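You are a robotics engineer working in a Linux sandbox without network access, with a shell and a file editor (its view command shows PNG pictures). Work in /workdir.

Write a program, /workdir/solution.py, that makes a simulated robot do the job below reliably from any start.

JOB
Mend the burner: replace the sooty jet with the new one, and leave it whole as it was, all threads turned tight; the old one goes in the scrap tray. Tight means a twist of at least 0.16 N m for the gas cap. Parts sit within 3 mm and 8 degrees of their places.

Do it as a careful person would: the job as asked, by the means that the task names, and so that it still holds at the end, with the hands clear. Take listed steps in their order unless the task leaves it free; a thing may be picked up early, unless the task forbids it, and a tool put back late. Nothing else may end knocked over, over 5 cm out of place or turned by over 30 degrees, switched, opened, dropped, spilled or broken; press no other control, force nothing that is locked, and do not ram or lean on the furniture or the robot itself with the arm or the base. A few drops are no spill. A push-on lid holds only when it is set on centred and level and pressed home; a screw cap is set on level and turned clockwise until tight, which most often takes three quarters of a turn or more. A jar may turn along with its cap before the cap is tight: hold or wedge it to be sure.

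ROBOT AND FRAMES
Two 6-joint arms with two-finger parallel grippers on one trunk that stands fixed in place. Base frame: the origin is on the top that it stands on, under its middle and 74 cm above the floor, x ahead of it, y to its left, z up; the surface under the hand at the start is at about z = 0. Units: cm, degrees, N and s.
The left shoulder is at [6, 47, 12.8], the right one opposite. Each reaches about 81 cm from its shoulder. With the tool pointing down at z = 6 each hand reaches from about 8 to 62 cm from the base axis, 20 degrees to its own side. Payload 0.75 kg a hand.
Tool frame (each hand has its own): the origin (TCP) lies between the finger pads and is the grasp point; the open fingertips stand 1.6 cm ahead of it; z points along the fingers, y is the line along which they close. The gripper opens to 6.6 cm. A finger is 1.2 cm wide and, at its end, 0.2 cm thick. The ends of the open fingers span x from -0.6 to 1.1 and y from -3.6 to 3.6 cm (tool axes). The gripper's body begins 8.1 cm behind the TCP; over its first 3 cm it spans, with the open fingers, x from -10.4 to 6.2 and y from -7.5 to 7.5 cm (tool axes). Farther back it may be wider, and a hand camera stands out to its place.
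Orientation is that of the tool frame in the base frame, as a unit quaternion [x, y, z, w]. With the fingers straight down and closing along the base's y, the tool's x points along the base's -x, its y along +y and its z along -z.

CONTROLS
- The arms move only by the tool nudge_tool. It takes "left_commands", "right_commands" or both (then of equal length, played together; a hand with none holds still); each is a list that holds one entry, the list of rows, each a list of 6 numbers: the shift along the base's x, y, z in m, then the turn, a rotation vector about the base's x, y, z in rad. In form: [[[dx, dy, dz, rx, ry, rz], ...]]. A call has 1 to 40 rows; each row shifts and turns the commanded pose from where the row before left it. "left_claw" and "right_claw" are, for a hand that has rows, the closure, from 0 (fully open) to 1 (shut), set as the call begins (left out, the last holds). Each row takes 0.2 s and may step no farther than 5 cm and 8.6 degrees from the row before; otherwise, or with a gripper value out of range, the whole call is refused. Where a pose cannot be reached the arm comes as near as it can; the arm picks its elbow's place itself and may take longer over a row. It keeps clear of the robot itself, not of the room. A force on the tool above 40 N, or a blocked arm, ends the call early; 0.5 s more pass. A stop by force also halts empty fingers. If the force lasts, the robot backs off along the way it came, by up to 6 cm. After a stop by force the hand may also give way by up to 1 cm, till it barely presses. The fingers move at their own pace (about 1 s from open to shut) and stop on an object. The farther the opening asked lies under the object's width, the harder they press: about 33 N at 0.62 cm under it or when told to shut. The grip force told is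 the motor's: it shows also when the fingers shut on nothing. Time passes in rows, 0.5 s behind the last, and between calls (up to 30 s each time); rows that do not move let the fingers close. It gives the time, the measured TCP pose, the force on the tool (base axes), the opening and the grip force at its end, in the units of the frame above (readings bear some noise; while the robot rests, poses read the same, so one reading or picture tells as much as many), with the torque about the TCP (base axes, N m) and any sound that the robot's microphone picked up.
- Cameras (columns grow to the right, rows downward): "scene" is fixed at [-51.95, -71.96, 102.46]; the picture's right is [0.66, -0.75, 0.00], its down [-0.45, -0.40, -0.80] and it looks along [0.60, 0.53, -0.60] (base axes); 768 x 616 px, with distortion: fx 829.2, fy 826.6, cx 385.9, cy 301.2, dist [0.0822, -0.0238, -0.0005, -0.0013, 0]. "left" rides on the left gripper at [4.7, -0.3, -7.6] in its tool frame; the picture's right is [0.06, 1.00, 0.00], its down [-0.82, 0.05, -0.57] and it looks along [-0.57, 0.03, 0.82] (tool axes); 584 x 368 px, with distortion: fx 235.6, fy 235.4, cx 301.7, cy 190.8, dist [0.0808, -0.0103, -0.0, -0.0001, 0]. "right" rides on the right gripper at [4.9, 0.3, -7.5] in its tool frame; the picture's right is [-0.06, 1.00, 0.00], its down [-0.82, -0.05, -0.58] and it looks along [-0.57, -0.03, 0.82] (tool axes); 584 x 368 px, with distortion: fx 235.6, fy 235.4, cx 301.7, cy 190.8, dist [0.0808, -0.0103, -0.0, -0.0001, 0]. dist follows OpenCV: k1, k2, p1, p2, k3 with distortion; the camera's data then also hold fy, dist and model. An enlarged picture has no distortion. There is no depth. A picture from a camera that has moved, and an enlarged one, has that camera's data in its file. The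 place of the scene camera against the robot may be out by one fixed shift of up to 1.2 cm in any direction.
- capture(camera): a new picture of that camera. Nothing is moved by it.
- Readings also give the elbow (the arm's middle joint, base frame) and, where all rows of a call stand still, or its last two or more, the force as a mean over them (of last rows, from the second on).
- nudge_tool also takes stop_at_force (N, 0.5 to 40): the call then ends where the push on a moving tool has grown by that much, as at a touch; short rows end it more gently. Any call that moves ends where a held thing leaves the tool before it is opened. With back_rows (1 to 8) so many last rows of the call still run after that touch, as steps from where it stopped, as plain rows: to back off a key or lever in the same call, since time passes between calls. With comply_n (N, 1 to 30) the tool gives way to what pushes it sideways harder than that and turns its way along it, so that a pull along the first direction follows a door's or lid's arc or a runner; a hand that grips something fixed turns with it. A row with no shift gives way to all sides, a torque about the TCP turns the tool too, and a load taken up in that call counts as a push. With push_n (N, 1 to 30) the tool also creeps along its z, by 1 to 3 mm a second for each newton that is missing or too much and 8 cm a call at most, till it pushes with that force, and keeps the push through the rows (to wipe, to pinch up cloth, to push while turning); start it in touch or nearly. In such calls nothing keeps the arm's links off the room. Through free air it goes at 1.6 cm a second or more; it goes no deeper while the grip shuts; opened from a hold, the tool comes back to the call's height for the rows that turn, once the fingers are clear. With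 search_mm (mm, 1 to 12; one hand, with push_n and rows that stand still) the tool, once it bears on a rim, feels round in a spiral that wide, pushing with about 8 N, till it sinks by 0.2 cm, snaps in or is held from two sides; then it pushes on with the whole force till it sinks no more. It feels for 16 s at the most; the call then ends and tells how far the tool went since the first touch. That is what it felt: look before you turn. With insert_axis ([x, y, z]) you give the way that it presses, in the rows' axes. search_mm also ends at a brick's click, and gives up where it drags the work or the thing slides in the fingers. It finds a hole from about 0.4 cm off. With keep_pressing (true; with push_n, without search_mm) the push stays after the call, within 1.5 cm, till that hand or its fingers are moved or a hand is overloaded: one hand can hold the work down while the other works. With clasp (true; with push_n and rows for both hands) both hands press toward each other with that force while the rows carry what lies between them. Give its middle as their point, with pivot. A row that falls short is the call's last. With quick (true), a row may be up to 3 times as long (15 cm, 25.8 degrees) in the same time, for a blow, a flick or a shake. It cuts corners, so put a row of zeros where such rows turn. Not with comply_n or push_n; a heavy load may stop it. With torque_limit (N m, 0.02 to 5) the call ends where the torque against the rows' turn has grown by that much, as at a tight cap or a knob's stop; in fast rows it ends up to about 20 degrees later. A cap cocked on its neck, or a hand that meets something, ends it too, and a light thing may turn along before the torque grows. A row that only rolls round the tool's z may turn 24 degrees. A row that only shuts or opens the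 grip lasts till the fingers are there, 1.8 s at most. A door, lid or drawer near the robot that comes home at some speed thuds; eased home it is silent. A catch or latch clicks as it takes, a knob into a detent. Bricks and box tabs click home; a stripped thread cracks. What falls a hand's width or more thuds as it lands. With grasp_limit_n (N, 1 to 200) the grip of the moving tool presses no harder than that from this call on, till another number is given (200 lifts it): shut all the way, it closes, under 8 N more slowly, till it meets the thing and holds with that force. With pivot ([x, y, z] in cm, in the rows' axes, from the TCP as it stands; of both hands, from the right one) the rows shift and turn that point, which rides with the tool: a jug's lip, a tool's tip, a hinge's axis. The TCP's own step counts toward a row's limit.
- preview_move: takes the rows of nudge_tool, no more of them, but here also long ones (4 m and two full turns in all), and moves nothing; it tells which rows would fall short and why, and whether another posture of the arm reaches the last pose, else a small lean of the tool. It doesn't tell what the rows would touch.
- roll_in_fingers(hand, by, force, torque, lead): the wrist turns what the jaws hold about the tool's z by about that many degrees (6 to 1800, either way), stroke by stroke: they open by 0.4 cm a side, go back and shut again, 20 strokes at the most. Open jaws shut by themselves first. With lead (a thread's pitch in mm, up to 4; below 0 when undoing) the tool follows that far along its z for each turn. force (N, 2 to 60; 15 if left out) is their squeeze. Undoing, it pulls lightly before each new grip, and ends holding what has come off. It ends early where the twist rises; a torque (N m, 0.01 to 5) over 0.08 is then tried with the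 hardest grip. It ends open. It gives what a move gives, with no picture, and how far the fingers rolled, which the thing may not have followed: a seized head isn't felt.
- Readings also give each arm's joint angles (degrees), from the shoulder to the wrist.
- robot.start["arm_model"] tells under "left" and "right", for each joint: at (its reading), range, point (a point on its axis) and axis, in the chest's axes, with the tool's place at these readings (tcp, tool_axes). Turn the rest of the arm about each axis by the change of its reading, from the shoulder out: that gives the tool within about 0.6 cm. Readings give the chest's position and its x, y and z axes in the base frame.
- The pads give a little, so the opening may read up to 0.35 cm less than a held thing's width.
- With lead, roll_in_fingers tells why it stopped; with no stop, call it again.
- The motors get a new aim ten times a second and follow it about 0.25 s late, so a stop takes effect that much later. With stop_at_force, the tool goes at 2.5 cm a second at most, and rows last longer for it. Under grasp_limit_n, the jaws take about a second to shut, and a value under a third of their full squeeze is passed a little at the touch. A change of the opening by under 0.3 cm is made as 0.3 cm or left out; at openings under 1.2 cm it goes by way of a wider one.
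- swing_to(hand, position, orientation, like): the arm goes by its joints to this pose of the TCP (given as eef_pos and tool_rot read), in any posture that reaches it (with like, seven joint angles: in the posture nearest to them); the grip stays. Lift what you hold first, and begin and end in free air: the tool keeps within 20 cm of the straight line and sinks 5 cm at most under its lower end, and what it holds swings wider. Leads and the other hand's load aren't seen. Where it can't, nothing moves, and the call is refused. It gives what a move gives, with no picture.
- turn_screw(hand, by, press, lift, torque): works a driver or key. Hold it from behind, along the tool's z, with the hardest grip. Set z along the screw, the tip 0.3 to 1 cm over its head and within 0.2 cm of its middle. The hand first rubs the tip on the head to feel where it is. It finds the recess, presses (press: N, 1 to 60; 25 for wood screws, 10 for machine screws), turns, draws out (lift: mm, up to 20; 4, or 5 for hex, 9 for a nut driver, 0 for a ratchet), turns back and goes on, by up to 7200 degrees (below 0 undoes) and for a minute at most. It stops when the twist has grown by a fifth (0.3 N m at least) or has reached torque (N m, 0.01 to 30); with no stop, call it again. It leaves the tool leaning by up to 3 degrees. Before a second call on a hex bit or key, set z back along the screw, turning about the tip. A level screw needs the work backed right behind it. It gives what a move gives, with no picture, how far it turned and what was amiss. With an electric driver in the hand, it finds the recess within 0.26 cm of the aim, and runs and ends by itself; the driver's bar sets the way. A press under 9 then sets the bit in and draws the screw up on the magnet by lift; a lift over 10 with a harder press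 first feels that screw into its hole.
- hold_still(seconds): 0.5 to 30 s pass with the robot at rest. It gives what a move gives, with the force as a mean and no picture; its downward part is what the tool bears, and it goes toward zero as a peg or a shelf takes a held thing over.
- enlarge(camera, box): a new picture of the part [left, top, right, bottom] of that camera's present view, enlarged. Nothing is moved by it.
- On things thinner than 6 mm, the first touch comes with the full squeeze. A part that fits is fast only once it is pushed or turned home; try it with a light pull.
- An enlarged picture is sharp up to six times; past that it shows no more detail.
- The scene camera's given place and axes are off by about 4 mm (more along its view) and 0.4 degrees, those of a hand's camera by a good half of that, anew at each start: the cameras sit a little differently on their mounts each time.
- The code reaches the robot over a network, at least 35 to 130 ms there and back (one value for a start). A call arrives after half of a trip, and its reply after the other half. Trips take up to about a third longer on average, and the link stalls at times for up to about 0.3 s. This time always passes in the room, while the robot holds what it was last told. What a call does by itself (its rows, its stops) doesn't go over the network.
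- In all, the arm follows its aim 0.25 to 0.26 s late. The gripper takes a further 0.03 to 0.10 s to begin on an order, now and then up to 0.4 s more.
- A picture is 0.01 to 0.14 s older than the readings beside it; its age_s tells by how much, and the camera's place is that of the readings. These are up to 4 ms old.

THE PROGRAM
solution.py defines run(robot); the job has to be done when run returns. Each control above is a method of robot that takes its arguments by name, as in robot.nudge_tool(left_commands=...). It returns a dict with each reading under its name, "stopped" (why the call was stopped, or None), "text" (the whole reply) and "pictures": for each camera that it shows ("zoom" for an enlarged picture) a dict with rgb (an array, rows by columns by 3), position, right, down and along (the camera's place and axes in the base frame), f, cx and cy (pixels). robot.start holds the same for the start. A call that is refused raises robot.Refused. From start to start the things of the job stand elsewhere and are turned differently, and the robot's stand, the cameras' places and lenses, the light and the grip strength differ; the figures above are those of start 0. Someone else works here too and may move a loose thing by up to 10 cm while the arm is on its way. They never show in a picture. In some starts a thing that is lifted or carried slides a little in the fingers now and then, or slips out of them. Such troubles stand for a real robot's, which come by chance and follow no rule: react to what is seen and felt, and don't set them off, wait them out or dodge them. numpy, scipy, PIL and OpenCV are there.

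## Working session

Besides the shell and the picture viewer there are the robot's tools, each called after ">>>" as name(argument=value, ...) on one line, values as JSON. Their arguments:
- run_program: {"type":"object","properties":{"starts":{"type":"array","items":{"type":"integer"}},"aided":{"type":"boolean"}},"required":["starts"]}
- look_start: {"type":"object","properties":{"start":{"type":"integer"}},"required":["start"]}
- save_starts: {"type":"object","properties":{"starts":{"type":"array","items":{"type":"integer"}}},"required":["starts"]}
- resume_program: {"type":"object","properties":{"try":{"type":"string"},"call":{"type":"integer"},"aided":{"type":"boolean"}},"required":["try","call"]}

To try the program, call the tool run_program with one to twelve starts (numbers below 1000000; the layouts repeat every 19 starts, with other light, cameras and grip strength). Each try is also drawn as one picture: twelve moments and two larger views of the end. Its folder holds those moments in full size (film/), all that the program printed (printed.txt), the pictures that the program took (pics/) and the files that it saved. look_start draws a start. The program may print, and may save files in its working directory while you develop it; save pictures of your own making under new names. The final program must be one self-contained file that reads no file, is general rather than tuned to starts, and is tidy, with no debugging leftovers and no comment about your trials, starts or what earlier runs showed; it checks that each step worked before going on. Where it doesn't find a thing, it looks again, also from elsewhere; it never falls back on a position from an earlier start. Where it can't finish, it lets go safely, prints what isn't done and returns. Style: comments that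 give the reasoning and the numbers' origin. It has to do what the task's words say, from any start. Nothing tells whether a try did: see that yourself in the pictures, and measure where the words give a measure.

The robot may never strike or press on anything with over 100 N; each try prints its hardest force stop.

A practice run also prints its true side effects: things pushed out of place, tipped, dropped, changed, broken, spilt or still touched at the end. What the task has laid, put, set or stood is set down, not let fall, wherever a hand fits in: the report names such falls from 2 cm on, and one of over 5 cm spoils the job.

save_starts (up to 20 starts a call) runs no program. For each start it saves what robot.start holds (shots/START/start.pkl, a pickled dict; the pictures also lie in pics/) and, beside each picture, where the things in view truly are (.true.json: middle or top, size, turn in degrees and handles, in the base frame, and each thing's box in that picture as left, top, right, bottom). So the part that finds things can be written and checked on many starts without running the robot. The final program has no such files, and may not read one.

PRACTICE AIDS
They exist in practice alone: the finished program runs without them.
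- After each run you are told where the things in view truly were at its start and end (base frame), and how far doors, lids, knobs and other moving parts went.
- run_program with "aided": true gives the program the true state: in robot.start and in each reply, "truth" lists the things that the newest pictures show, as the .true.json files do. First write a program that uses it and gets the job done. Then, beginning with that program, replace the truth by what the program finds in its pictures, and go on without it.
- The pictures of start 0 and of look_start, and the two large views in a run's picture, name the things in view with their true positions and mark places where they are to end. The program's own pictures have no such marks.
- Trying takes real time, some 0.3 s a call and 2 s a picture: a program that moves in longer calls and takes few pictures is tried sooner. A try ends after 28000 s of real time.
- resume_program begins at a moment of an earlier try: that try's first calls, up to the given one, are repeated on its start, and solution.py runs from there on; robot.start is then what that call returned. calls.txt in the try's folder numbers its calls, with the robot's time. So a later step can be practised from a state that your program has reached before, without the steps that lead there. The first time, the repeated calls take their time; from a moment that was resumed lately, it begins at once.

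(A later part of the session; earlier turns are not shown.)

```bash
cd /workdir; cat src/00*.py src/10_geom.py src/20_fit.py
```

```text
import cv2
import numpy as np
from scipy.optimize import least_squares
from scipy.spatial import ConvexHull
from scipy.spatial.transform import Rotation

# ------------------------------------------------------------------------------------------------
# Poses are 4 x 4 matrices, lengths are in cm and angles in degrees unless said otherwise.
# ------------------------------------------------------------------------------------------------
X, Y, Z = np.eye(3)


def unit(v):
    v = np.asarray(v, float)
    return v / np.maximum(np.linalg.norm(v, axis=-1, keepdims=True), 1e-12)


def turn(axis, degrees):
    return Rotation.from_rotvec(unit(axis) * np.radians(degrees)).as_matrix()


def pose(position=(0, 0, 0), axes=np.eye(3)):
    T = np.eye(4)
    T[:3, :3], T[:3, 3] = axes, position
    return T


def inv(T):
    return pose(-T[:3, :3].T @ T[:3, 3], T[:3, :3].T)


def apply(T, points):
    return np.asarray(points, float) @ T[:3, :3].T + T[:3, 3]


def shifted(T, by):
    """One pose or an array of them, shifted."""
    T = T.copy()
    T[..., :3, 3] += by
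    return T


def rotvec(R):
    """The turn of a rotation matrix (or of a pose), in radians."""
    return Rotation.from_matrix(R[:3, :3]).as_rotvec()


def turned(T, by, about):
    """T turned by a rotation vector (radians) about a point."""
    R = Rotation.from_rotvec(by).as_matrix()
    return pose(about - R @ about, R) @ T


def angle(a, b):
    return float(np.degrees(np.arccos(np.clip(unit(a) @ unit(b), -1, 1))))


def swing(a, b):
    """The smallest rotation that takes direction a to direction b."""
    axis = np.cross(a, b)
    if np.linalg.norm(axis) < 1e-9:
        axis = np.cross(a, X if abs(unit(a)[0]) < 0.9 else Y)
    return turn(axis, angle(a, b))


def respun(T, towards):
    """T spun about its z so that its y points as nearly as it can in a direction."""
    x = unit(np.cross(towards, T[:3, 2]))
    return pose(T[:3, 3], np.c_[x, np.cross(T[:3, 2], x), T[:3, 2]])


def spun(poses, degrees):
    """Each of some poses at each of some spins about its z."""
    return np.asarray(poses)[:, None] @ np.array([pose(axes=turn(Z, spin)) for spin in degrees])


def heading(v):
    return float(np.degrees(np.arctan2(v[1], v[0])))


def wrap(degrees):
    return (degrees + 180) % 360 - 180


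# ------------------------------------------------------------------------------------------------
# Seeing. A thing is a list of convex pieces. Its pose is found by laying the
# outlines of these pieces on the colour edges of one or more pictures.
# ------------------------------------------------------------------------------------------------

# Typical colours (RGB). Only the steps from one to another are used, which hold under any
# colour cast and brightness.
COLOURS = {
    "table": (108, 133, 108), "red": (122, 73, 68), "steel": (128, 130, 132), "iron": (60, 61, 60),
    "hole": (28, 28, 28), "brass": (126, 105, 54), "copper": (142, 94, 66), "soot": (49, 48, 45),
    "finger": (50, 51, 51), "wood": (150, 122, 86), "paper": (182, 186, 178),
}
MATERIALS = list(COLOURS)
FINGER = MATERIALS.index("finger")
# Brightness, red against green, yellow against blue. Brightness counts less: it varies with shading.
OPPONENT = np.array([[0.13, 0.13, 0.13], [1.0, -1.0, 0.0], [0.4, 0.4, -0.8]], np.float32)
TINTS = np.array(list(COLOURS.values()), float) @ OPPONENT.T


class Cone:
    """A cut cone or cylinder along z. With outline=False it only hides what lies behind it."""

    def __init__(self, material, z0, z1, r0, r1=None, at=(0.0, 0.0), outline=True):
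        self.material, self.outline = MATERIALS.index(material), outline
        self.z0, self.z1, self.r0, self.r1 = z0, z1, r0, r0 if r1 is None else r1
        self.at = np.array([*at, 0.0])
        self.slope = (self.r1 - self.r0) / (z1 - z0)
        self.middle = self.at + Z * (z0 + z1) / 2

    def raised(self, by):
        return Cone(MATERIALS[self.material], self.z0 + by, self.z1 + by, self.r0, self.r1)

    def hit(self, eye, rays):
        """How far along each ray it is met; inf for a miss."""
        o = eye - self.at
        dz = np.where(np.abs(rays[:, 2]) < 1e-9, 1e-9, rays[:, 2])
        ends = np.array([(self.z0 - o[2]) / dz, (self.z1 - o[2]) / dz])
        near, far = np.maximum(ends.min(0), 0), ends.max(0)
        r, dr = self.r0 + self.slope * (o[2] - self.z0), self.slope * dz
        a = rays[:, 0] ** 2 + rays[:, 1] ** 2 - dr ** 2 + 1e-12
        b = rays[:, :2] @ o[:2] - r * dr
        c = o[:2] @ o[:2] - r * r
        real = b * b - a * c > 0
        root = np.sqrt(np.where(real, b * b - a * c, 0))
        t = np.where((near <= far) & ((a * near + 2 * b) * near + c <= 0), near, np.inf)
        for side in ((-b - root) / a, (-b + root) / a):
            t = np.where(real & (side >= near) & (side <= far), np.minimum(t, side), t)
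        return t

    def gap(self, points):
        """How far points are from it, taking it at its widest; below 0 inside."""
        out = np.hypot(points[..., 0] - self.at[0], points[..., 1] - self.at[1]) - max(self.r0, self.r1)
        up = np.maximum(self.z0 - points[..., 2], points[..., 2] - self.z1)
        return np.hypot(np.maximum(out, 0), np.maximum(up, 0)) + np.minimum(np.maximum(out, up), 0)

    def edges(self, eye, step):
        """Points on its two rims and on its two side outlines, with the directions of these lines."""
        points, along = [], []
        for z, r in [(self.z0, self.r0), (self.z1, self.r1)][int(self.z1 - self.z0 < 0.02):]:
            w = np.linspace(0, 2 * np.pi, max(12, int(2 * np.pi * r / step)), endpoint=False)
            points.append(np.c_[r * np.cos(w), r * np.sin(w), np.full(len(w), z)])
            along.append(np.c_[-np.sin(w), np.cos(w), 0 * w])
        o = eye - self.at
        cosine = (self.r0 + self.slope * (o[2] - self.z0)) / max(np.hypot(o[0], o[1]), 1e-9)
        n = int((self.z1 - self.z0) / step + 0.5)
        if abs(cosine) < 1 and n:
            z = self.z0 + (np.arange(n) + 0.5) / n * (self.z1 - self.z0)
            r = self.r0 + self.slope * (z - self.z0)
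            for w in np.arctan2(o[1], o[0]) + np.array([1, -1]) * np.arccos(cosine):
                points.append(np.c_[r * np.cos(w), r * np.sin(w), z])
                along.append(np.tile([self.slope * np.cos(w), self.slope * np.sin(w), 1], (n, 1)))
        return np.vstack(points) + self.at, unit(np.vstack(along))


class Hull:
    """The convex hull of some corners; lines are the pairs of corners whose edges are looked for."""

    def __init__(self, material, corners, lines=()):
        self.material, self.outline = MATERIALS.index(material), len(lines) > 0
        self.corners, self.lines = np.array(corners, float), lines
        self.middle = self.corners.mean(0)
        self.planes = np.unique(ConvexHull(self.corners).equations.round(9), axis=0)

    def hit(self, eye, rays):
        rate = rays @ self.planes[:, :3].T
        rate = np.where(np.abs(rate) < 1e-9, 1e-9, rate)
        t = -(self.planes[:, :3] @ eye + self.planes[:, 3]) / rate
        near = np.maximum(np.where(rate < 0, t, -np.inf).max(1), 0)
        return np.where(near <= np.where(rate > 0, t, np.inf).min(1), near, np.inf)

    def gap(self, points):
        """How far points are from it at least; below 0 inside."""
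        return (points @ self.planes[:, :3].T + self.planes[:, 3]).max(-1)

    def edges(self, eye, step):
        points, along = [], []
        for i, j in self.lines:
            d = self.corners[j] - self.corners[i]
            n = max(1, int(np.linalg.norm(d) / step + 0.5))
            points.append(self.corners[i] + ((np.arange(n) + 0.5) / n)[:, None] * d)
            along.append(np.tile(unit(d), (n, 1)))
        return np.vstack(points), np.vstack(along)


def prism(material, polygon, z0, z1, outline=True):
    n = len(polygon)
    lines = [pair for i in range(n) for pair in ((i, (i + 1) % n), (n + i, n + (i + 1) % n), (i, n + i))]
    return Hull(material, [(x, y, z) for z in (z0, z1) for x, y in polygon], lines if outline else ())


def box(material, x0, x1, y0, y1, z0, z1, outline=True):
    return prism(material, [(x0, y0), (x1, y0), (x1, y1), (x0, y1)], z0, z1, outline)


def hexagon(material, flats, z0, z1, at=(0.0, 0.0)):
    """A hexagonal prism, so wide across its flats, with corners along x."""
    w = np.radians(np.arange(0, 360, 60))
    return prism(material, np.c_[np.cos(w), np.sin(w)] * flats / 3 ** 0.5 + at, z0, z1)


def hole(z, r, at=(0.0, 0.0), material="hole"):
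    return Cone(material, z - 0.01, z + 0.005, r, at=at)


class Picture:
    """A picture with its lens and its camera's pose (x right, y down, z along the view)."""

    def __init__(self, data):
        self.rgb = np.asarray(data["rgb"])
        self.size = np.array(self.rgb.shape[1::-1])
        self.f = np.array([data["f"], data.get("fy", data["f"])], float)
        self.centre = np.array([data["cx"], data["cy"]], float)
        self.k1, self.k2 = np.asarray(data.get("dist", (0, 0)), float)[:2]
        axes = Rotation.from_matrix(np.array([data["right"], data["down"], data["along"]], float).T)
        self.camera = pose(data["position"], axes.as_matrix())
        self.smooth = cv2.GaussianBlur(self.rgb.astype(np.float32), (0, 0), 0.8)
        self.tint = self.smooth @ OPPONENT.T

    @property
    def eye(self):
        return self.camera[:3, 3]

    def depth(self, points):
        return (points - self.eye) @ self.camera[:3, 2]

    def bulge(self, flat):
        r2 = np.minimum((flat ** 2).sum(-1, keepdims=True), 4)
        return 1 + self.k1 * r2 + self.k2 * r2 ** 2

    def project(self, points):
        local = (points - self.eye) @ self.camera[:3, :3]
        flat = local[..., :2] / np.maximum(local[..., 2:], 1e-3)
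        return flat * self.bulge(flat) * self.f + self.centre

    def rays(self, pixels):
        """The ways from the eye through pixels, each as long as one unit of depth."""
        flat = seen = (np.asarray(pixels, float) - self.centre) / self.f
        for _ in range(6):
            flat = seen / self.bulge(flat)
        return np.concatenate([flat, np.ones_like(flat[..., :1])], -1) @ self.camera[:3, :3].T

    def shows(self, points, margin=4):
        pixels = self.project(points)
        return (self.depth(points) > 1) & ((pixels >= margin) & (pixels < self.size - margin)).all(-1)

    def tint_at(self, pixels):
        return cv2.remap(self.tint, pixels.astype(np.float32), None, cv2.INTER_LINEAR,
                         borderMode=cv2.BORDER_REPLICATE)


def hues(rgb):
    """Red and blue against green, and brightness, as logarithms: the light only adds to these."""
    r, g, b = np.moveaxis(np.log(np.asarray(rgb, np.float32) + 8), -1, 0)
    return np.stack([r - g, b - g, g], -1)


def likeness(picture, *materials):
    """For each material, a map of how surely a pixel shows it. The green of the bench sets the
    white balance."""
    seen = hues(picture.smooth)
    green = (seen[..., 0] < -0.04) & (seen[..., 1] < -0.08)
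    if green.any():
        seen += hues(COLOURS["table"]) - np.median(seen[green], axis=0)
    odds = {name: np.exp(-0.5 * (((seen - hues(rgb)) / np.float32([0.12, 0.1, 0.3])) ** 2).sum(-1))
            for name, rgb in COLOURS.items() if name not in ("iron", "hole", "finger", "steel")}
    return [odds[name] / (sum(odds.values()) + 0.02) for name in materials]


def sample(picture, image, points):
    """The values of an image at the pixels of a table of points; 0 where these are out of view."""
    pixels = picture.project(points).astype(np.float32)
    return cv2.remap(image, pixels, None, cv2.INTER_LINEAR) * picture.shows(points)


def cast(scene, eye, rays):
    """Depth and material of what each ray from the eye meets first among (pieces, pose) pairs."""
    depth, material = np.full(len(rays), np.inf), np.zeros(len(rays), int)
    for pieces, T in scene:
        origin, local = apply(inv(T), eye), rays @ T[:3, :3]
        for piece in pieces:
            t = piece.hit(origin, local)
            material[t < depth] = piece.material
            depth = np.minimum(depth, t)
    return depth, material


class Outline:
    """The points of a thing's edges that should show in a picture, each with its step in colour."""

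    def __init__(self, picture, pieces, T, others=(), spacing=5.0):
        self.picture = picture
        eye = apply(inv(T), picture.eye)
        points, along = map(np.vstack, zip(*(
            piece.edges(eye, spacing * np.linalg.norm(piece.middle - eye) / picture.f[0])
            for piece in pieces if piece.outline)))
        keep = picture.shows(apply(T, points))
        self.points, self.along = points[keep], along[keep]
        pixels, normals = self.place(T)
        rays = picture.rays(np.vstack([pixels - 1.5 * normals, pixels + 1.5 * normals]))
        depth, material = (a.reshape(2, -1) for a in cast([(pieces, T), *others], picture.eye, rays))
        # An edge shows if neither side is covered by something nearer and one side is its own surface.
        own = picture.depth(apply(T, self.points))
        step = TINTS[material[1]] - TINTS[material[0]]
        keep = (np.abs(depth.min(0) - own) < 0.25 + 12 * own / picture.f[0]) & (np.linalg.norm(step, axis=1) > 11)
        if pieces[0].material != FINGER:    # next to a finger a part lies in deep shade
            keep &= (material != FINGER).all(0)
        self.points, self.along, self.step = self.points[keep], self.along[keep], unit(step[keep])

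    def place(self, T):
        """The pixels of the points, and the outline's normals there."""
        pixels = self.picture.project(apply(T, self.points))
        d = unit(self.picture.project(apply(T, self.points + 0.01 * self.along)) - pixels)
        return pixels, np.c_[-d[:, 1], d[:, 0]]

    def strength(self, pixels, normals, offsets):
        """For each point and offset along its normal: the expected colour step, as a share of the
        brightness there."""
        sideways = np.c_[normals[:, 1], -normals[:, 0]][:, None]
        line = pixels[:, None] + normals[:, None] * np.r_[offsets[0] - 1, offsets, offsets[-1] + 1][:, None]
        tint = sum(self.picture.tint_at(line + k * sideways) for k in (-1.5, 0, 1.5)) / 3
        rise = ((tint[:, 2:] - tint[:, :-2]) * self.step[:, None]).sum(-1)
        return rise / (tint[..., 0].mean(1, keepdims=True) + 8)

    def match(self, T, reach):
        """The nearest good edge within reach (pixels) of each point: its pixel, normal and worth."""
        pixels, normals = self.place(T)
        offsets = np.arange(-reach - 1, reach + 2.0)
        s = self.strength(pixels, normals, offsets)
        peaks = np.where((s[:, 1:-1] >= s[:, :-2]) & (s[:, 1:-1] > s[:, 2:]), s[:, 1:-1], 0)
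        best = 1 + np.argmax(peaks * np.exp(-0.5 * (offsets[1:-1] / reach) ** 2), 1)
        before, top, after = (s[np.arange(len(s)), best + k] for k in (-1, 0, 1))
        fine = np.clip(0.5 * (before - after) / np.minimum(before - 2 * top + after, -1e-6), -0.5, 0.5)
        worth = np.clip((peaks[np.arange(len(s)), best - 1] - 0.04) / 0.14, 0, 1)
        return pixels + (offsets[best] + fine)[:, None] * normals, normals, worth


class Fit:
    """A fitted pose, and the share of the expected outline that was found where that pose puts it."""

    def __init__(self, T, support=0.0):
        self.pose, self.support = T, support


def fit(pictures, pieces, T, pivot, prior, others=(), reaches=(12, 8, 6, 4, 3, 3)):
    """Refines the pose T of a thing. prior(T) gives what else is known of the pose, as misfits in
    standard deviations; pivot is the thing's point to turn about."""
    support = 0.0
    for reach in reaches:
        outlines = [o for o in (Outline(p, pieces, T, others) for p in pictures) if len(o.points) > 15]
        if not outlines:
            return Fit(T)
        matches = [o.match(T, reach) for o in outlines]
        worth = np.concatenate([m[2] for m in matches])

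        def misfit(T):
            return np.concatenate([((o.picture.project(apply(T, o.points)) - pixels) * normals).sum(1)
                                   for o, (pixels, normals, _) in zip(outlines, matches)])

        def moved(x):
            return shifted(turned(T, x[3:], apply(T, pivot)), x[:3])

        for scale in np.array([1.0, 0.7, 0.5, 0.35]) * reach:
            r, p = misfit(T), prior(T)
            probes = [moved(1e-4 * e) for e in np.eye(6)]
            J = np.array([misfit(q) - r for q in probes]).T / 1e-4
            Jp = np.array([prior(q) - p for q in probes]).T / 1e-4
            # Neighbouring points err together, so each counts as if it were good to 2 pixels.
            w = worth / (1 + (r / scale) ** 2) ** 2 / 4
            T = moved(-np.linalg.solve(J.T * w @ J + Jp.T @ Jp + 1e-6 * np.eye(6), J.T @ (w * r) + Jp.T @ p))
        support = float(np.mean(np.minimum(2 * worth, 1) * (np.abs(misfit(T)) < 1.5)))
    return Fit(T, support)


def in_view(picture, pieces, T, others):
    """The share of a thing's outline that other things leave to be seen."""
    return len(Outline(picture, pieces, T, others).points) / max(len(Outline(picture, pieces, T).points), 60)


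def near(T0, pivot, cm, degrees):
    """A prior that keeps a thing near T0; cm and degrees may be given for each of its own axes."""
    back = inv(T0)

    def prior(T):
        return np.r_[(apply(back @ T, pivot) - pivot) / cm, np.degrees(rotvec(back @ T)) / degrees]
    return prior


def slide(picture, pieces, T, pivot, cm, others=(), level=False):
    """Slides a thing's whole outline over the picture, by up to cm, and gives the two poses at which
    it lies best on the picture's edges, with their scores. With level the thing keeps its height."""
    outline = Outline(picture, pieces, T, others, spacing=8.0)
    if len(outline.points) < 10:
        return []
    pixels, normals = outline.place(T)
    middle = apply(T, pivot)
    stride = max(1, round(cm * picture.f[0] / picture.depth(middle) / 14))
    steps = np.arange(-14, 15) * stride
    at = pixels[:, None] + np.stack(np.meshgrid(steps, steps), -1).reshape(1, -1, 2)
    ahead, behind = (picture.tint_at(at + k * (1 + stride) * normals[:, None]) for k in (1, -1))
    rise = ((ahead - behind) * outline.step[:, None]).sum(-1) / ((ahead + behind)[..., 0] / 2 + 8)
    score = np.clip(rise, -0.2, 0.6).mean(0).reshape(len(steps), -1).astype(np.float32)
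    rows, columns = np.nonzero(score >= cv2.dilate(score, np.ones((5, 5))))
    found = []
    for k in np.argsort(-score[rows, columns])[:2]:
        ray = picture.rays(picture.project(middle) + steps[[columns[k], rows[k]]])
        depth = (middle[2] - picture.eye[2]) / min(ray[2], -0.1) if level else picture.depth(middle)
        found.append((score[rows[k], columns[k]], shifted(T, picture.eye + depth * ray - middle)))
    return found


def best_fit(pictures, pieces, pivot, guesses, others, reach, level=False, tries=2):
    """The best fit from some guesses (pose, its spread in cm, its spread in degrees), each of which may
    be off by reach (cm)."""
    starts = [(score, T, spread) for T0, *spread in guesses
              for score, T in slide(pictures[0], pieces, T0, pivot, reach, others, level)]
    best = Fit(guesses[0][0])
    for _, T, spread in sorted(starts, key=lambda start: -start[0])[:tries]:
        found = fit(pictures, pieces, T, pivot, near(T, pivot, *spread), others)
        if found.support > best.support:
            best = found
        if best.support > 0.85:
            break
    return best

cat: 'src/00*.py': No such file or directory
```

```bash
cd /workdir; cat src/25_things.py src/30_kin.py
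```

```text
# ------------------------------------------------------------------------------------------------
# The things, with sizes measured from enlarged pictures. The burner's frame has its origin on the
# bench under the tube, z up, and the red bracket towards +x. Each loose part has its origin in the
# middle of its lower end and z along its axis.
# ------------------------------------------------------------------------------------------------
NECK_TOP = 13.88
BURNER = [
    box("red", -3.48, 4.99, -6.0, 6.0, 0.06, 0.5),
    hexagon("steel", 1.11, 0.5, 0.92, (0.81, 4.63)), hexagon("steel", 1.11, 0.5, 0.92, (0.81, -4.63)),
    Cone("iron", 0.52, 3.74, 1.47, 1.34), Cone("iron", 3.74, 8.25, 1.09), Cone("red", 5.5, 7.22, 1.6),
    box("red", 3.0, 3.57, -1.34, 1.34, 0.5, 7.31), box("red", 1.0, 3.0, -0.6, 0.6, 5.5, 7.2, outline=False),
    Cone("iron", 8.25, 9.2, 1.45), Cone("iron", 9.2, 10.87, 1.45, 2.76), Cone("iron", 10.87, 11.77, 2.76),
    hole(11.77, 2.3), box("steel", -1.1, 1.1, -2.7, 2.7, 11.77, 12.21),
    Cone("steel", 12.21, 13.72, 1.08), Cone("steel", 13.72, NECK_TOP, 1.08, 0.98), hole(NECK_TOP, 0.615),
]

# The height of the cap's lower rim when it is screwed home and when it rests on the thread's start.
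CAP_SEATED, CAP_LOOSE, PITCH = 12.74, 13.32, 0.15
CAP = [Cone("brass", 0, 1.61, 1.45), Cone("brass", 1.61, 4.33, 1.62), Cone("brass", 4.33, 4.44, 1.5),
       Cone("brass", 4.44, 4.58, 1.5, 1.31), Cone("steel", 4.58, 5.47, 0.6), Cone("steel", 5.47, 6.07, 0.6, 0.45)]

JET_HEAD, JET_LENGTH = 3.61, 5.02       # where the hexagon begins and ends, from the nose


def jet_shape(material):
    return [Cone(material, 0, 0.28, 0.18, 0.295), Cone(material, 0.28, 1.29, 0.295),
            Cone(material, 1.29, 1.7, 0.295, 0.495), Cone(material, 1.7, JET_HEAD, 0.495),
            hexagon(material, 1.6, JET_HEAD, JET_LENGTH), hole(JET_LENGTH, 0.43)]


NEW_JET, OLD_JET = jet_shape("brass"), jet_shape("soot")

SPIGOT, FILTER_LENGTH = 0.7, 2.23
FILTER = [Cone("steel", 0, 0.08, 0.32, 0.4), Cone("steel", 0.08, SPIGOT, 0.4), Cone("copper", SPIGOT, 2.09, 0.785),
          Cone("copper", 2.09, FILTER_LENGTH, 0.785, 0.68)]

# The wooden rack that is bolted to the bench; its origin lies under its middle hole.
RACK_TOP = 4.38
RACK = [box("wood", -2, 2, -7.52, 7.52, 0, RACK_TOP), box("iron", -1.16, 1.16, -9.73, 9.73, 0, 0.25),
        hole(RACK_TOP, 0.605, (0, 5.02)), hole(RACK_TOP, 0.49), hole(RACK_TOP, 0.605, (0, -5.02))]

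TRAY_FLOOR = 0.4
TRAY = [box("red", -5, 5, -6.5, 6.5, 0, TRAY_FLOOR)] + [
    box("red", *sides, 0, 2.8) for sides in ((-5, -4.6, -6.5, 6.5), (4.6, 5, -6.5, 6.5),
                                             (-5, 5, -6.5, -6.1), (-5, 5, 6.1, 6.5))]

# The leaflet stands like a tent, with its print towards -x.
LEAFLET = [Hull("paper", [(x, y, z) for y in (-21, 21) for x, z in ((-9.65, 0), (0, 26.5), (9.65, 0))])]


def fingers(opening):
    """The two fingers in the tool's frame. Only the edges of their tips are looked for."""
    def section(z, x0, x1, y0, y1):
        return [(x1, y0, z), (x0, y0, z), (x0, y1, z), (x1, y1, z)]

    tip, root = section(1.6, -0.07, 0.93, -0.01, 0.15), section(-1, -1.01, 1.43, 0.25, 1.35)
    back = section(-5, -2.46, 2.5, 0.66, 3.3)
    return [Hull("finger", (np.array(corners) + Y * opening / 2) * (1, side, 1), lines) for side in (1, -1)
            for corners, lines in ((tip + root, [(0, 1), (1, 5), (0, 3), (3, 7)]), (root + back, ()))]


# ------------------------------------------------------------------------------------------------
# Moving. A posture is six angles: waist, shoulder, elbow, forearm roll, wrist pitch and tool roll.
# The elbow is always up and the wrist always bent the same way, so a tool pose has one posture
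# and a straight line between two postures never passes the wrist's singular place.
# ------------------------------------------------------------------------------------------------
def euler(axes, degrees):
    degrees = np.asarray(degrees, float)
    R = Rotation.from_euler(axes, degrees.reshape(-1, len(axes)), degrees=True).as_matrix()
    return R.reshape(*degrees.shape[:-1], 3, 3)


class Chain:
    """An arm's kinematics in the base frame, for one posture or for an array of them."""
    STRAIGHT = turn(Y, 90)      # the tool's axes in the forearm's, with the wrist straight

    def __init__(self, model, chest):
        joints = [0, 1, 3, 4, 5, 6]         # of the seven readings the third is no joint
        self.range = np.array(model["range"], float)[joints]
        self.range[4, 0] = 10
        _, self.shoulder, elbow, _, wrist, _ = np.array(model["point"])[joints] + chest
        links = np.diff([self.shoulder, elbow, wrist, model["tcp"] + chest], axis=0)
        self.upper, self.fore, self.hand = np.linalg.norm(links, axis=1)
        # How steeply the upper arm rises when the shoulder reads 0; the forearm then stands upright.
        ahead = np.cross(model["axis"][1], Z)
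        self.rise = heading((links[0] @ ahead, links[0][2])) + model["at"][1]
        self.set_errors(np.zeros(18))

    def set_errors(self, errors):
        """Six joint offsets, then a shift and a turn of the arm's foot, then the same of its tool."""
        self.offsets = errors[:6]
        self.foot = shifted(turned(np.eye(4), np.radians(errors[9:12]), self.shoulder), errors[6:9])
        self.tip = shifted(turned(np.eye(4), np.radians(errors[15:]), np.zeros(3)), errors[12:15])

    def links(self, q):
        """The elbow, the wrist and the tool's pose."""
        q = q + self.offsets
        upper = euler("ZY", np.stack([q[..., 0], q[..., 1] - self.rise], -1))
        fore = euler("ZY", np.stack([q[..., 0], q[..., 1] + q[..., 2] - 90], -1))
        elbow = self.shoulder + self.upper * upper[..., 0]
        wrist = elbow + self.fore * fore[..., 0]
        T = np.tile(np.eye(4), (*q.shape[:-1], 1, 1))
        T[..., :3, :3] = fore @ euler("XYX", q[..., 3:]) @ self.STRAIGHT
        T[..., :3, 3] = wrist + self.hand * T[..., :3, 2]
        return apply(self.foot, elbow), apply(self.foot, wrist), self.foot @ T @ self.tip

    def forward(self, q):
        return self.links(q)[2]

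    def solve(self, T):
        """The posture for a tool pose. Out of reach it is stretched, and slack() is below 0."""
        T = inv(self.foot) @ T @ inv(self.tip)
        x, y, z = np.moveaxis(T[..., :3, 3] - self.hand * T[..., :3, 2] - self.shoulder, -1, 0)
        cosine = (x * x + y * y + z * z - self.upper ** 2 - self.fore ** 2) / (2 * self.upper * self.fore)
        bend = np.arccos(np.clip(cosine, -1, 1))
        rise = np.arctan2(z, np.hypot(x, y)) + np.arctan2(self.fore * np.sin(bend),
                                                          self.upper + self.fore * np.cos(bend))
        waist, rise, bend = np.degrees([np.arctan2(y, x), rise, bend])
        fore = euler("ZY", np.stack([waist, bend - rise], -1))
        wrist = Rotation.from_matrix((fore.swapaxes(-1, -2) @ T[..., :3, :3] @ self.STRAIGHT.T).reshape(-1, 3, 3))
        return np.concatenate([np.stack([waist, self.rise - rise, bend + 90 - self.rise], -1),
                               wrist.as_euler("XYX", degrees=True).reshape(*waist.shape, 3)], -1) - self.offsets

    def levers(self, q):
        """The lever (cm) that the hand's weight has on each joint."""
        def height(q):
            return self.forward(q)[..., 2, :] @ (0, 0, -10, 1)
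        return (height(q[..., None, :] + 0.01 * np.eye(6)) - height(q)[..., None]) / np.radians(0.01)

    def slack(self, q):
        """Degrees to the nearest joint stop, to a nearly straight wrist or to a nearly straight elbow."""
        ends = np.minimum(q - self.range[:, 0], self.range[:, 1] - q).min(-1)
        return np.minimum(ends, q[..., 2] - (90 - self.rise) - 12)

    def balls(self, q, hand):
        """Centres and radii of balls that cover the arm; hand holds the balls that ride on the tool."""
        elbow, wrist, T = self.links(q)
        riding = hand[:, :3] @ T[..., :3, :3].swapaxes(-1, -2) + T[..., None, :3, 3]
        share = np.linspace(0, 1, 7)[:, None]
        upper = self.shoulder + share[4:] * (elbow - self.shoulder)[..., None, :]
        fore = elbow[..., None, :] + share[1:] * (wrist - elbow)[..., None, :]
        return np.concatenate([riding, upper, fore], -2), np.r_[hand[:, 3], [6.0] * 3, [5.0] * 6]


def hand_balls(opening):
    """x, y, z and radius of balls on the tool. The radii hold a margin for the error of the
    readings, which grows from nothing at the fingertips to about 1 cm at the gripper's body."""
    finger = [(x, opening / 2 + y, z, r) for x, y, z, r in (
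        (-0.5, 0.1, 1.5, 0.1), (0.2, 0.1, 1.5, 0.1), (0.85, 0.1, 1.5, 0.1), (-0.4, 0.3, 0.5, 0.3),
        (0.85, 0.3, 0.5, 0.3), (-0.4, 0.75, -0.8, 0.7), (0.9, 0.75, -0.8, 0.7), (-0.7, 1.3, -2.8, 1.3),
        (1.0, 1.3, -2.8, 1.3), (-1.0, 1.8, -5.2, 2.1), (1.1, 1.8, -5.2, 2.1), (-1.0, 2.0, -7.5, 2.4),
        (1.1, 2.0, -7.5, 2.4))]
    rail = [(x, y, -9.8, 2.6) for x in (-1.5, 1.5) for y in (-5.9, -3, 0, 3, 5.9)]
    motor = [(0, 0, z, 4.2) for z in (-13, -16.5)]
    cameras = [(5.0, 0, -8.2, 2.4), (3, 0, -10.5, 2.2), (-8.8, 0, -11.6, 3.7), (-5, 0, -13, 3.0)]
    return np.array(finger + [(x, -y, z, r) for x, y, z, r in finger] + rail + motor + cameras)


def gaps(centres, radii, scene):
    """How far each ball is from the bench and from a list of (pieces, pose)."""
    gap = centres[..., 2].copy()
    for pieces, T in scene:
        local = apply(inv(T), centres)
        for piece in pieces:
            np.minimum(gap, piece.gap(local), out=gap)
    return gap - radii


def difference(T, T0):
    """The shift (cm) and turn (degrees) that lead from T0 to T."""
    return np.r_[T[:3, 3] - T0[:3, 3], np.degrees(rotvec(T[:3, :3] @ T0[:3, :3].T))]


def between(T0, T, share):
    d = share * difference(T, T0)
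    return shifted(turned(T0, np.radians(d[3:]), T0[:3, 3]), d[:3])


def paced(poses, cm, degrees):
    """Poses along a finely sampled path, one a row, no farther apart than cm and degrees, with a
    soft start and end."""
    steps = np.array([difference(b, a) for a, b in zip(poses, poses[1:])])
    rows = np.maximum(np.linalg.norm(steps[:, :3], axis=1) / cm, np.linalg.norm(steps[:, 3:], axis=1) / degrees)
    done = np.r_[0, np.cumsum(rows + 1e-9)]
    n = int(np.ceil(done[-1] + 1.2))
    speed = np.minimum(1, 0.4 * np.minimum(np.arange(n) + 1, n - np.arange(n)))
    at = np.interp(np.cumsum(speed) / speed.sum() * done[-1], done, np.arange(len(poses)))
    return [between(poses[k], poses[k + 1], a - k) for a in at for k in [min(int(a), len(poses) - 2)]]


def route(start, end, clearance, ranges):
    """Postures that lead from start to end, or None. clearance gives the least gap for each of an
    array of postures. The way keeps 3 cm clear, and less only near an end that is itself closer."""
    ends = np.array([start, end])
    at_ends = clearance(ends)
    weights = np.array([0.7, 0.7, 0.6, 0.3, 0.35, 0.15])     # cm at the hand for one degree

    def apart(a, b):
        return np.linalg.norm((a - b) * weights, axis=-1)

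    def free(q):
        wanted = np.minimum(3.0, (at_ends - 0.2 + 0.1 * apart(q[:, None], ends)).min(1))
        return clearance(q) >= wanted

    def line(a, b):
        return np.linspace(a, b, 2 + int(apart(a, b) / 1.5))

    if free(line(start, end)).all():
        return line(start, end)
    rng = np.random.default_rng(0)
    # Two trees grow from the ends through random postures, the nearest ones first, till they meet.
    trees = [(start, None)], [(end, None)]
    for spread in (10, 20, 35, 50):
        tries = start + rng.random((80, 1)) * (end - start) + rng.normal(0, spread, (80, 6))
        tries = np.clip(tries, ranges[:, 0] + 5, ranges[:, 1] - 5)
        tries = tries[free(tries)]
        for q in tries[np.argsort(apart(tries, start) + apart(tries, end))]:
            links = []
            for tree in trees:
                nearest = sorted(tree[1:], key=lambda node: apart(node[0], q))[:2]
                parent = next((node for node in tree[:1] + nearest if free(line(node[0], q)).all()), None)
                if parent:
                    tree.append((q, parent))
                    links.append(tree[-1])
            if len(links) == 2:
                halves = [[], []]
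                for half, node in zip(halves, links):
                    while node:
                        half.append(node[0])
                        node = node[1]
                corners = halves[0][::-1] + halves[1][1:]
                return np.vstack([line(a, b) for a, b in zip(corners, corners[1:])])
    return None
```

```bash
cd /workdir; cat src/40_arm.py
```

```text
class Failed(Exception):
    """A step of the job could not be done."""


class Lost(Exception):
    """The part in the hand has slipped out."""


class Stuck(Exception):
    """A part does not follow a light pull."""


class Arm:
    """An arm with its hand and camera. Tool poses are true ones, as far as its errors are learned."""
    OPEN = 6.6
    # A joint rests short of its command: by YIELD degrees for each cm of the weight's lever, and by
    # its friction whichever way it ran last, which at the shoulder grows with the lever. The numbers
    # are fitted to postures that were each reached from two sides; 0.1 to 0.2 degrees are left to chance.
    YIELD = np.array([0, 0.026, 0.012, 0.045, 0.015, 0])
    FRICTION, LOADED_FRICTION = np.array([0.14, 0.25, 0.39, 0.17, 0.23, 0.17]), np.array([0, 0.017, 0, 0, 0, 0])
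    # After running this many degrees one way a joint is surely past its sticking.
    RUN_UP = np.array([0.7, 1.0, 1.0, 1.0, 1.0, 1.0])

    def __init__(self, robot, side):
        self.robot, self.side = robot, side
        model, chest = robot.start["arm_model"][side], np.array(robot.start["chest position"])
        self.told, self.chain = Chain(model, chest), Chain(model, chest)
        self.load = self.hold = None        # the part in the fingers, and its pose in the tool's frame
        self.sightings = []                 # postures, each with the burner's pose in the tool's frame
        self.errors = np.zeros(18)          # as learned from these
        self.note(robot.start)
        self.forget_aim(0.7)
        self.lens = Picture(robot.start["pictures"][side])
        self.mount = self.told_mount = inv(self.told.forward(self.q)) @ self.lens.camera

    @property
    def tool(self):
        return self.chain.forward(self.q)

    def note(self, reply):
        axes = Rotation.from_quat(reply[f"{self.side}_tool_rot"]).as_matrix()
        self.opening = reply[f"{self.side}_opening"]
        self.twist = axes[:, 2] @ reply[f"{self.side}_ft_torque"]
        self.note_pose(pose(reply[f"{self.side}_eef_pos"], axes))

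    def note_pose(self, reading):
        self.q = self.told.solve(reading)
        if self.load:
            self.load.pose = self.tool @ self.hold

    def forget_aim(self, sagged=0.0):
        """The robot doesn't tell its command (aim), so that is kept track of. A stop sets it to about
        where the arm is. meant is the posture that it should lead to, way how each joint ran last."""
        self.aim = self.q + sagged * self.YIELD * self.told.levers(self.q)
        self.meant, self.way, self.doubt = self.q, np.zeros(6), 1.0

    def correct_aim(self, gain):
        """Puts a share of the last miss, in free air, down to the aim not being where it was thought."""
        self.aim = self.aim + max(gain, self.doubt) * (self.q - self.meant) * (np.abs(self.way) == 1)
        self.doubt /= 2

    def send(self, steps, **options):
        """Plays steps (cm and degrees); False if the arm was stopped."""
        rows = [np.r_[step[:3] / 100, np.radians(step[3:])].tolist() for step in steps]
        for first in range(0, len(rows), 40):
            reply = self.robot.nudge_tool(**{f"{self.side}_commands": [rows[first:first + 40]]}, **options)
            self.note(reply)
            if reply["stopped"]:
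                self.forget_aim()
                if self.load:       # the stop may have been a slip: let the fingers show it
                    self.note(self.robot.hold_still(seconds=0.8))
            if self.load and self.opening < self.load.width / 2:
                self.load = None
                raise Lost
            if reply["stopped"]:
                return False
        return True

    def play(self, *legs, cm=3.5, degrees=7.5, **options):
        """Runs along each leg, a list of postures, with a short halt after it."""
        steps = []
        for leg in legs:
            aims = [self.aim]
            for q, lever in zip(leg, self.told.levers(leg)):
                self.way, self.meant = np.clip(self.way + (q - self.meant) / 0.15, -1, 1), q
                aims.append(q + self.YIELD * lever + self.way * (self.FRICTION + self.LOADED_FRICTION * np.abs(lever)))
            poses = self.told.forward(np.array(aims))
            poses = [poses[0]] + paced(poses, cm, degrees)
            steps += [difference(b, a) for a, b in zip(poses, poses[1:])] + [np.zeros(6)]
            self.aim = aims[-1]
        return self.send(steps, **options)

    def balls(self):
        hand = hand_balls(self.opening)
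        if not self.load:
            return hand
        axis = np.linspace(0.6, self.load.length - 0.6, 4)[:, None] * Z
        return np.vstack([hand, np.c_[apply(self.hold, axis), np.full(4, self.load.width / 2 + 0.2)]])

    def travel(self, q, scene):
        """Goes to a posture round whatever is in the way."""
        for _ in range(3):
            hand = self.balls()
            way = route(self.meant, q, lambda p: gaps(*self.chain.balls(p, hand), scene).min(-1), self.chain.range)
            if way is None:
                break
            if self.play(way):
                return self.correct_aim(0.3)
        raise Failed(f"the {self.side} arm finds no free way")

    def glide(self, T, cm=0.8, **options):
        """Takes the tool to T in a straight line."""
        start = self.chain.forward(self.meant)
        line = np.array([between(start, T, share) for share in np.linspace(0, 1, 13)[1:]])
        return self.play(self.chain.solve(line), cm=cm, degrees=3, **options)

    def home_in(self, T, back, tolerance, point=np.zeros(3), tries=5):
        """Brings a point of the tool to where T puts it, coming from the shift back. The joints
        stick and then jump, so small corrections don't work; but the same run-up ends at about the
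        same place, so it is repeated with the mean miss made up for."""
        line = self.chain.solve(np.array([shifted(T, share * back) for share in (1, 0.6, 0.45, 0.3, 0.15, 0)]))
        away = line[0] - line[-1]
        line[0] += np.where(away < -0.1 * self.RUN_UP, -1, 1) * np.maximum(self.RUN_UP - np.abs(away), 0)
        retreat = np.linspace(self.meant, line[0], 6)
        for gain in (0.7, 0.5, 0.4, 0.3, 0.3)[:tries]:
            if not self.play(retreat, line, cm=1.0, degrees=3):
                return False
            self.correct_aim(gain)
            retreat = line[::-1]
            miss = apply(self.tool, point) - apply(T, point)
            along = miss @ unit(back)
            if (np.linalg.norm(miss - along * unit(back)) < tolerance and abs(along) < 0.05 + tolerance
                    and np.linalg.norm(difference(self.tool, T)[3:]) < 1.2):
                break
        return True

    def feel_in(self):
        """Feels for the hole under the held part, and pushes the part down into it."""
        self.send([np.zeros(6)] * 2, push_n=6, search_mm=3, insert_axis=[0, 0, -1])
        self.forget_aim()

    def roll(self, degrees, advance=0.0, step=22, **options):
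        """Turns the last joint alone, while the tool advances (cm) along its z."""
        n = int(np.ceil(abs(degrees) / step))
        T = self.told.forward(self.aim)
        before, self.aim = self.aim, self.told.solve(shifted(T, advance * T[:3, 2])) + degrees * np.eye(6)[5]
        self.meant = self.meant + self.aim - before
        return self.send([np.r_[advance * T[:3, 2], degrees * T[:3, 2]] / n] * n + [np.zeros(6)], **options)

    def jaws(self, opening, force=200):
        self.load = None
        closure = float(np.clip(1 - opening / self.OPEN, 0, 1))
        self.send([np.zeros(6)] * 2, **{f"{self.side}_claw": closure}, grasp_limit_n=force)

    def shut_on(self, part, force=200):
        """True if the fingers stop at the part's width; the pads give, and a hexagon is wider by
        15 % across its corners."""
        self.jaws(0, force)
        return part.width - 0.4 < self.opening < part.width + 0.3

    def picture(self, point=None, radius=0.0):
        """A picture of the hand's camera: the whole view, or enlarged to a radius (cm) round a point."""
        if point is None:
            picture = Picture(self.robot.capture(camera=self.side)["pictures"][self.side])
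        else:
            lens = self.lens
            lens.camera = self.tool @ self.mount
            share = np.clip(2 * radius * lens.f[0] / max(lens.depth(point), 1) / lens.size[1], 1 / 6, 1)
            size = (share * lens.size).astype(int)
            corner = np.clip(lens.project(point) - size / 2, 0, lens.size - size).astype(int)
            reply = self.robot.enlarge(camera=self.side, box=np.r_[corner, corner + size].tolist())
            picture = Picture(reply["pictures"]["zoom"])
        # A picture gives the hand's pose with more digits than the readings do.
        self.note_pose(picture.camera @ inv(self.told_mount))
        picture.camera = self.tool @ self.mount
        return picture

    def find_fingers(self):
        """Learns from the open fingertips how the camera truly sits on its mount, to about 0.2 mm."""
        tips, T = 1.6 * Z, self.tool
        picture = self.picture(apply(T, tips), 3.2)
        T = self.tool
        found = best_fit([picture], fingers(self.opening), tips, [(T, 0.25, 0.25)], (), 0.7)
        if found.support > 0.8:
            self.mount = inv(found.pose) @ picture.camera
        return found.support > 0.8


def calibrate(arms, burner):
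    """Sets the arms' errors, and the place of the upright burner, so that all sightings agree."""
    # Means and spreads of the errors (see Chain.set_errors) as many views of the burner show them.
    mean = np.r_[np.zeros(6), 0, 0, -0.33, np.zeros(3), 0, 0, -0.28, np.zeros(3)]
    spread = np.r_[0.5, 0.4, 0.4, 2.5, 2.5, 2.5, 0.55, 0.3, 0.2, 0.3, 0.3, 0.01, 0.06, 0.06, 0.12, 0.25, 0.25, 0.1]
    arms = [arm for arm in arms if arm.sightings]
    first, yaw = burner.pose[:2, 3].copy(), heading(burner.pose[:, 0])

    def misfit(x):
        burner.pose = pose((*(first + 5 * x[:2]), 0), turn(Z, yaw + 10 * x[2]))
        misses = []
        for arm, errors in zip(arms, x[3:].reshape(-1, 18)):
            arm.errors = mean + spread * errors
            arm.chain.set_errors(arm.errors)
            for q, seen in arm.sightings:
                D = inv(burner.pose) @ arm.chain.forward(q) @ seen
                misses += [(apply(D, burner.pivot) - burner.pivot) / 0.05, np.degrees(rotvec(D)) / 0.15]
        # The inverse hyperbolic sine tames a bad sighting.
        return np.r_[2 * np.arcsinh(np.ravel(misses) / 2), x]

    misfit(least_squares(misfit, np.zeros(3 + 18 * len(arms)), max_nfev=15).x)
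```

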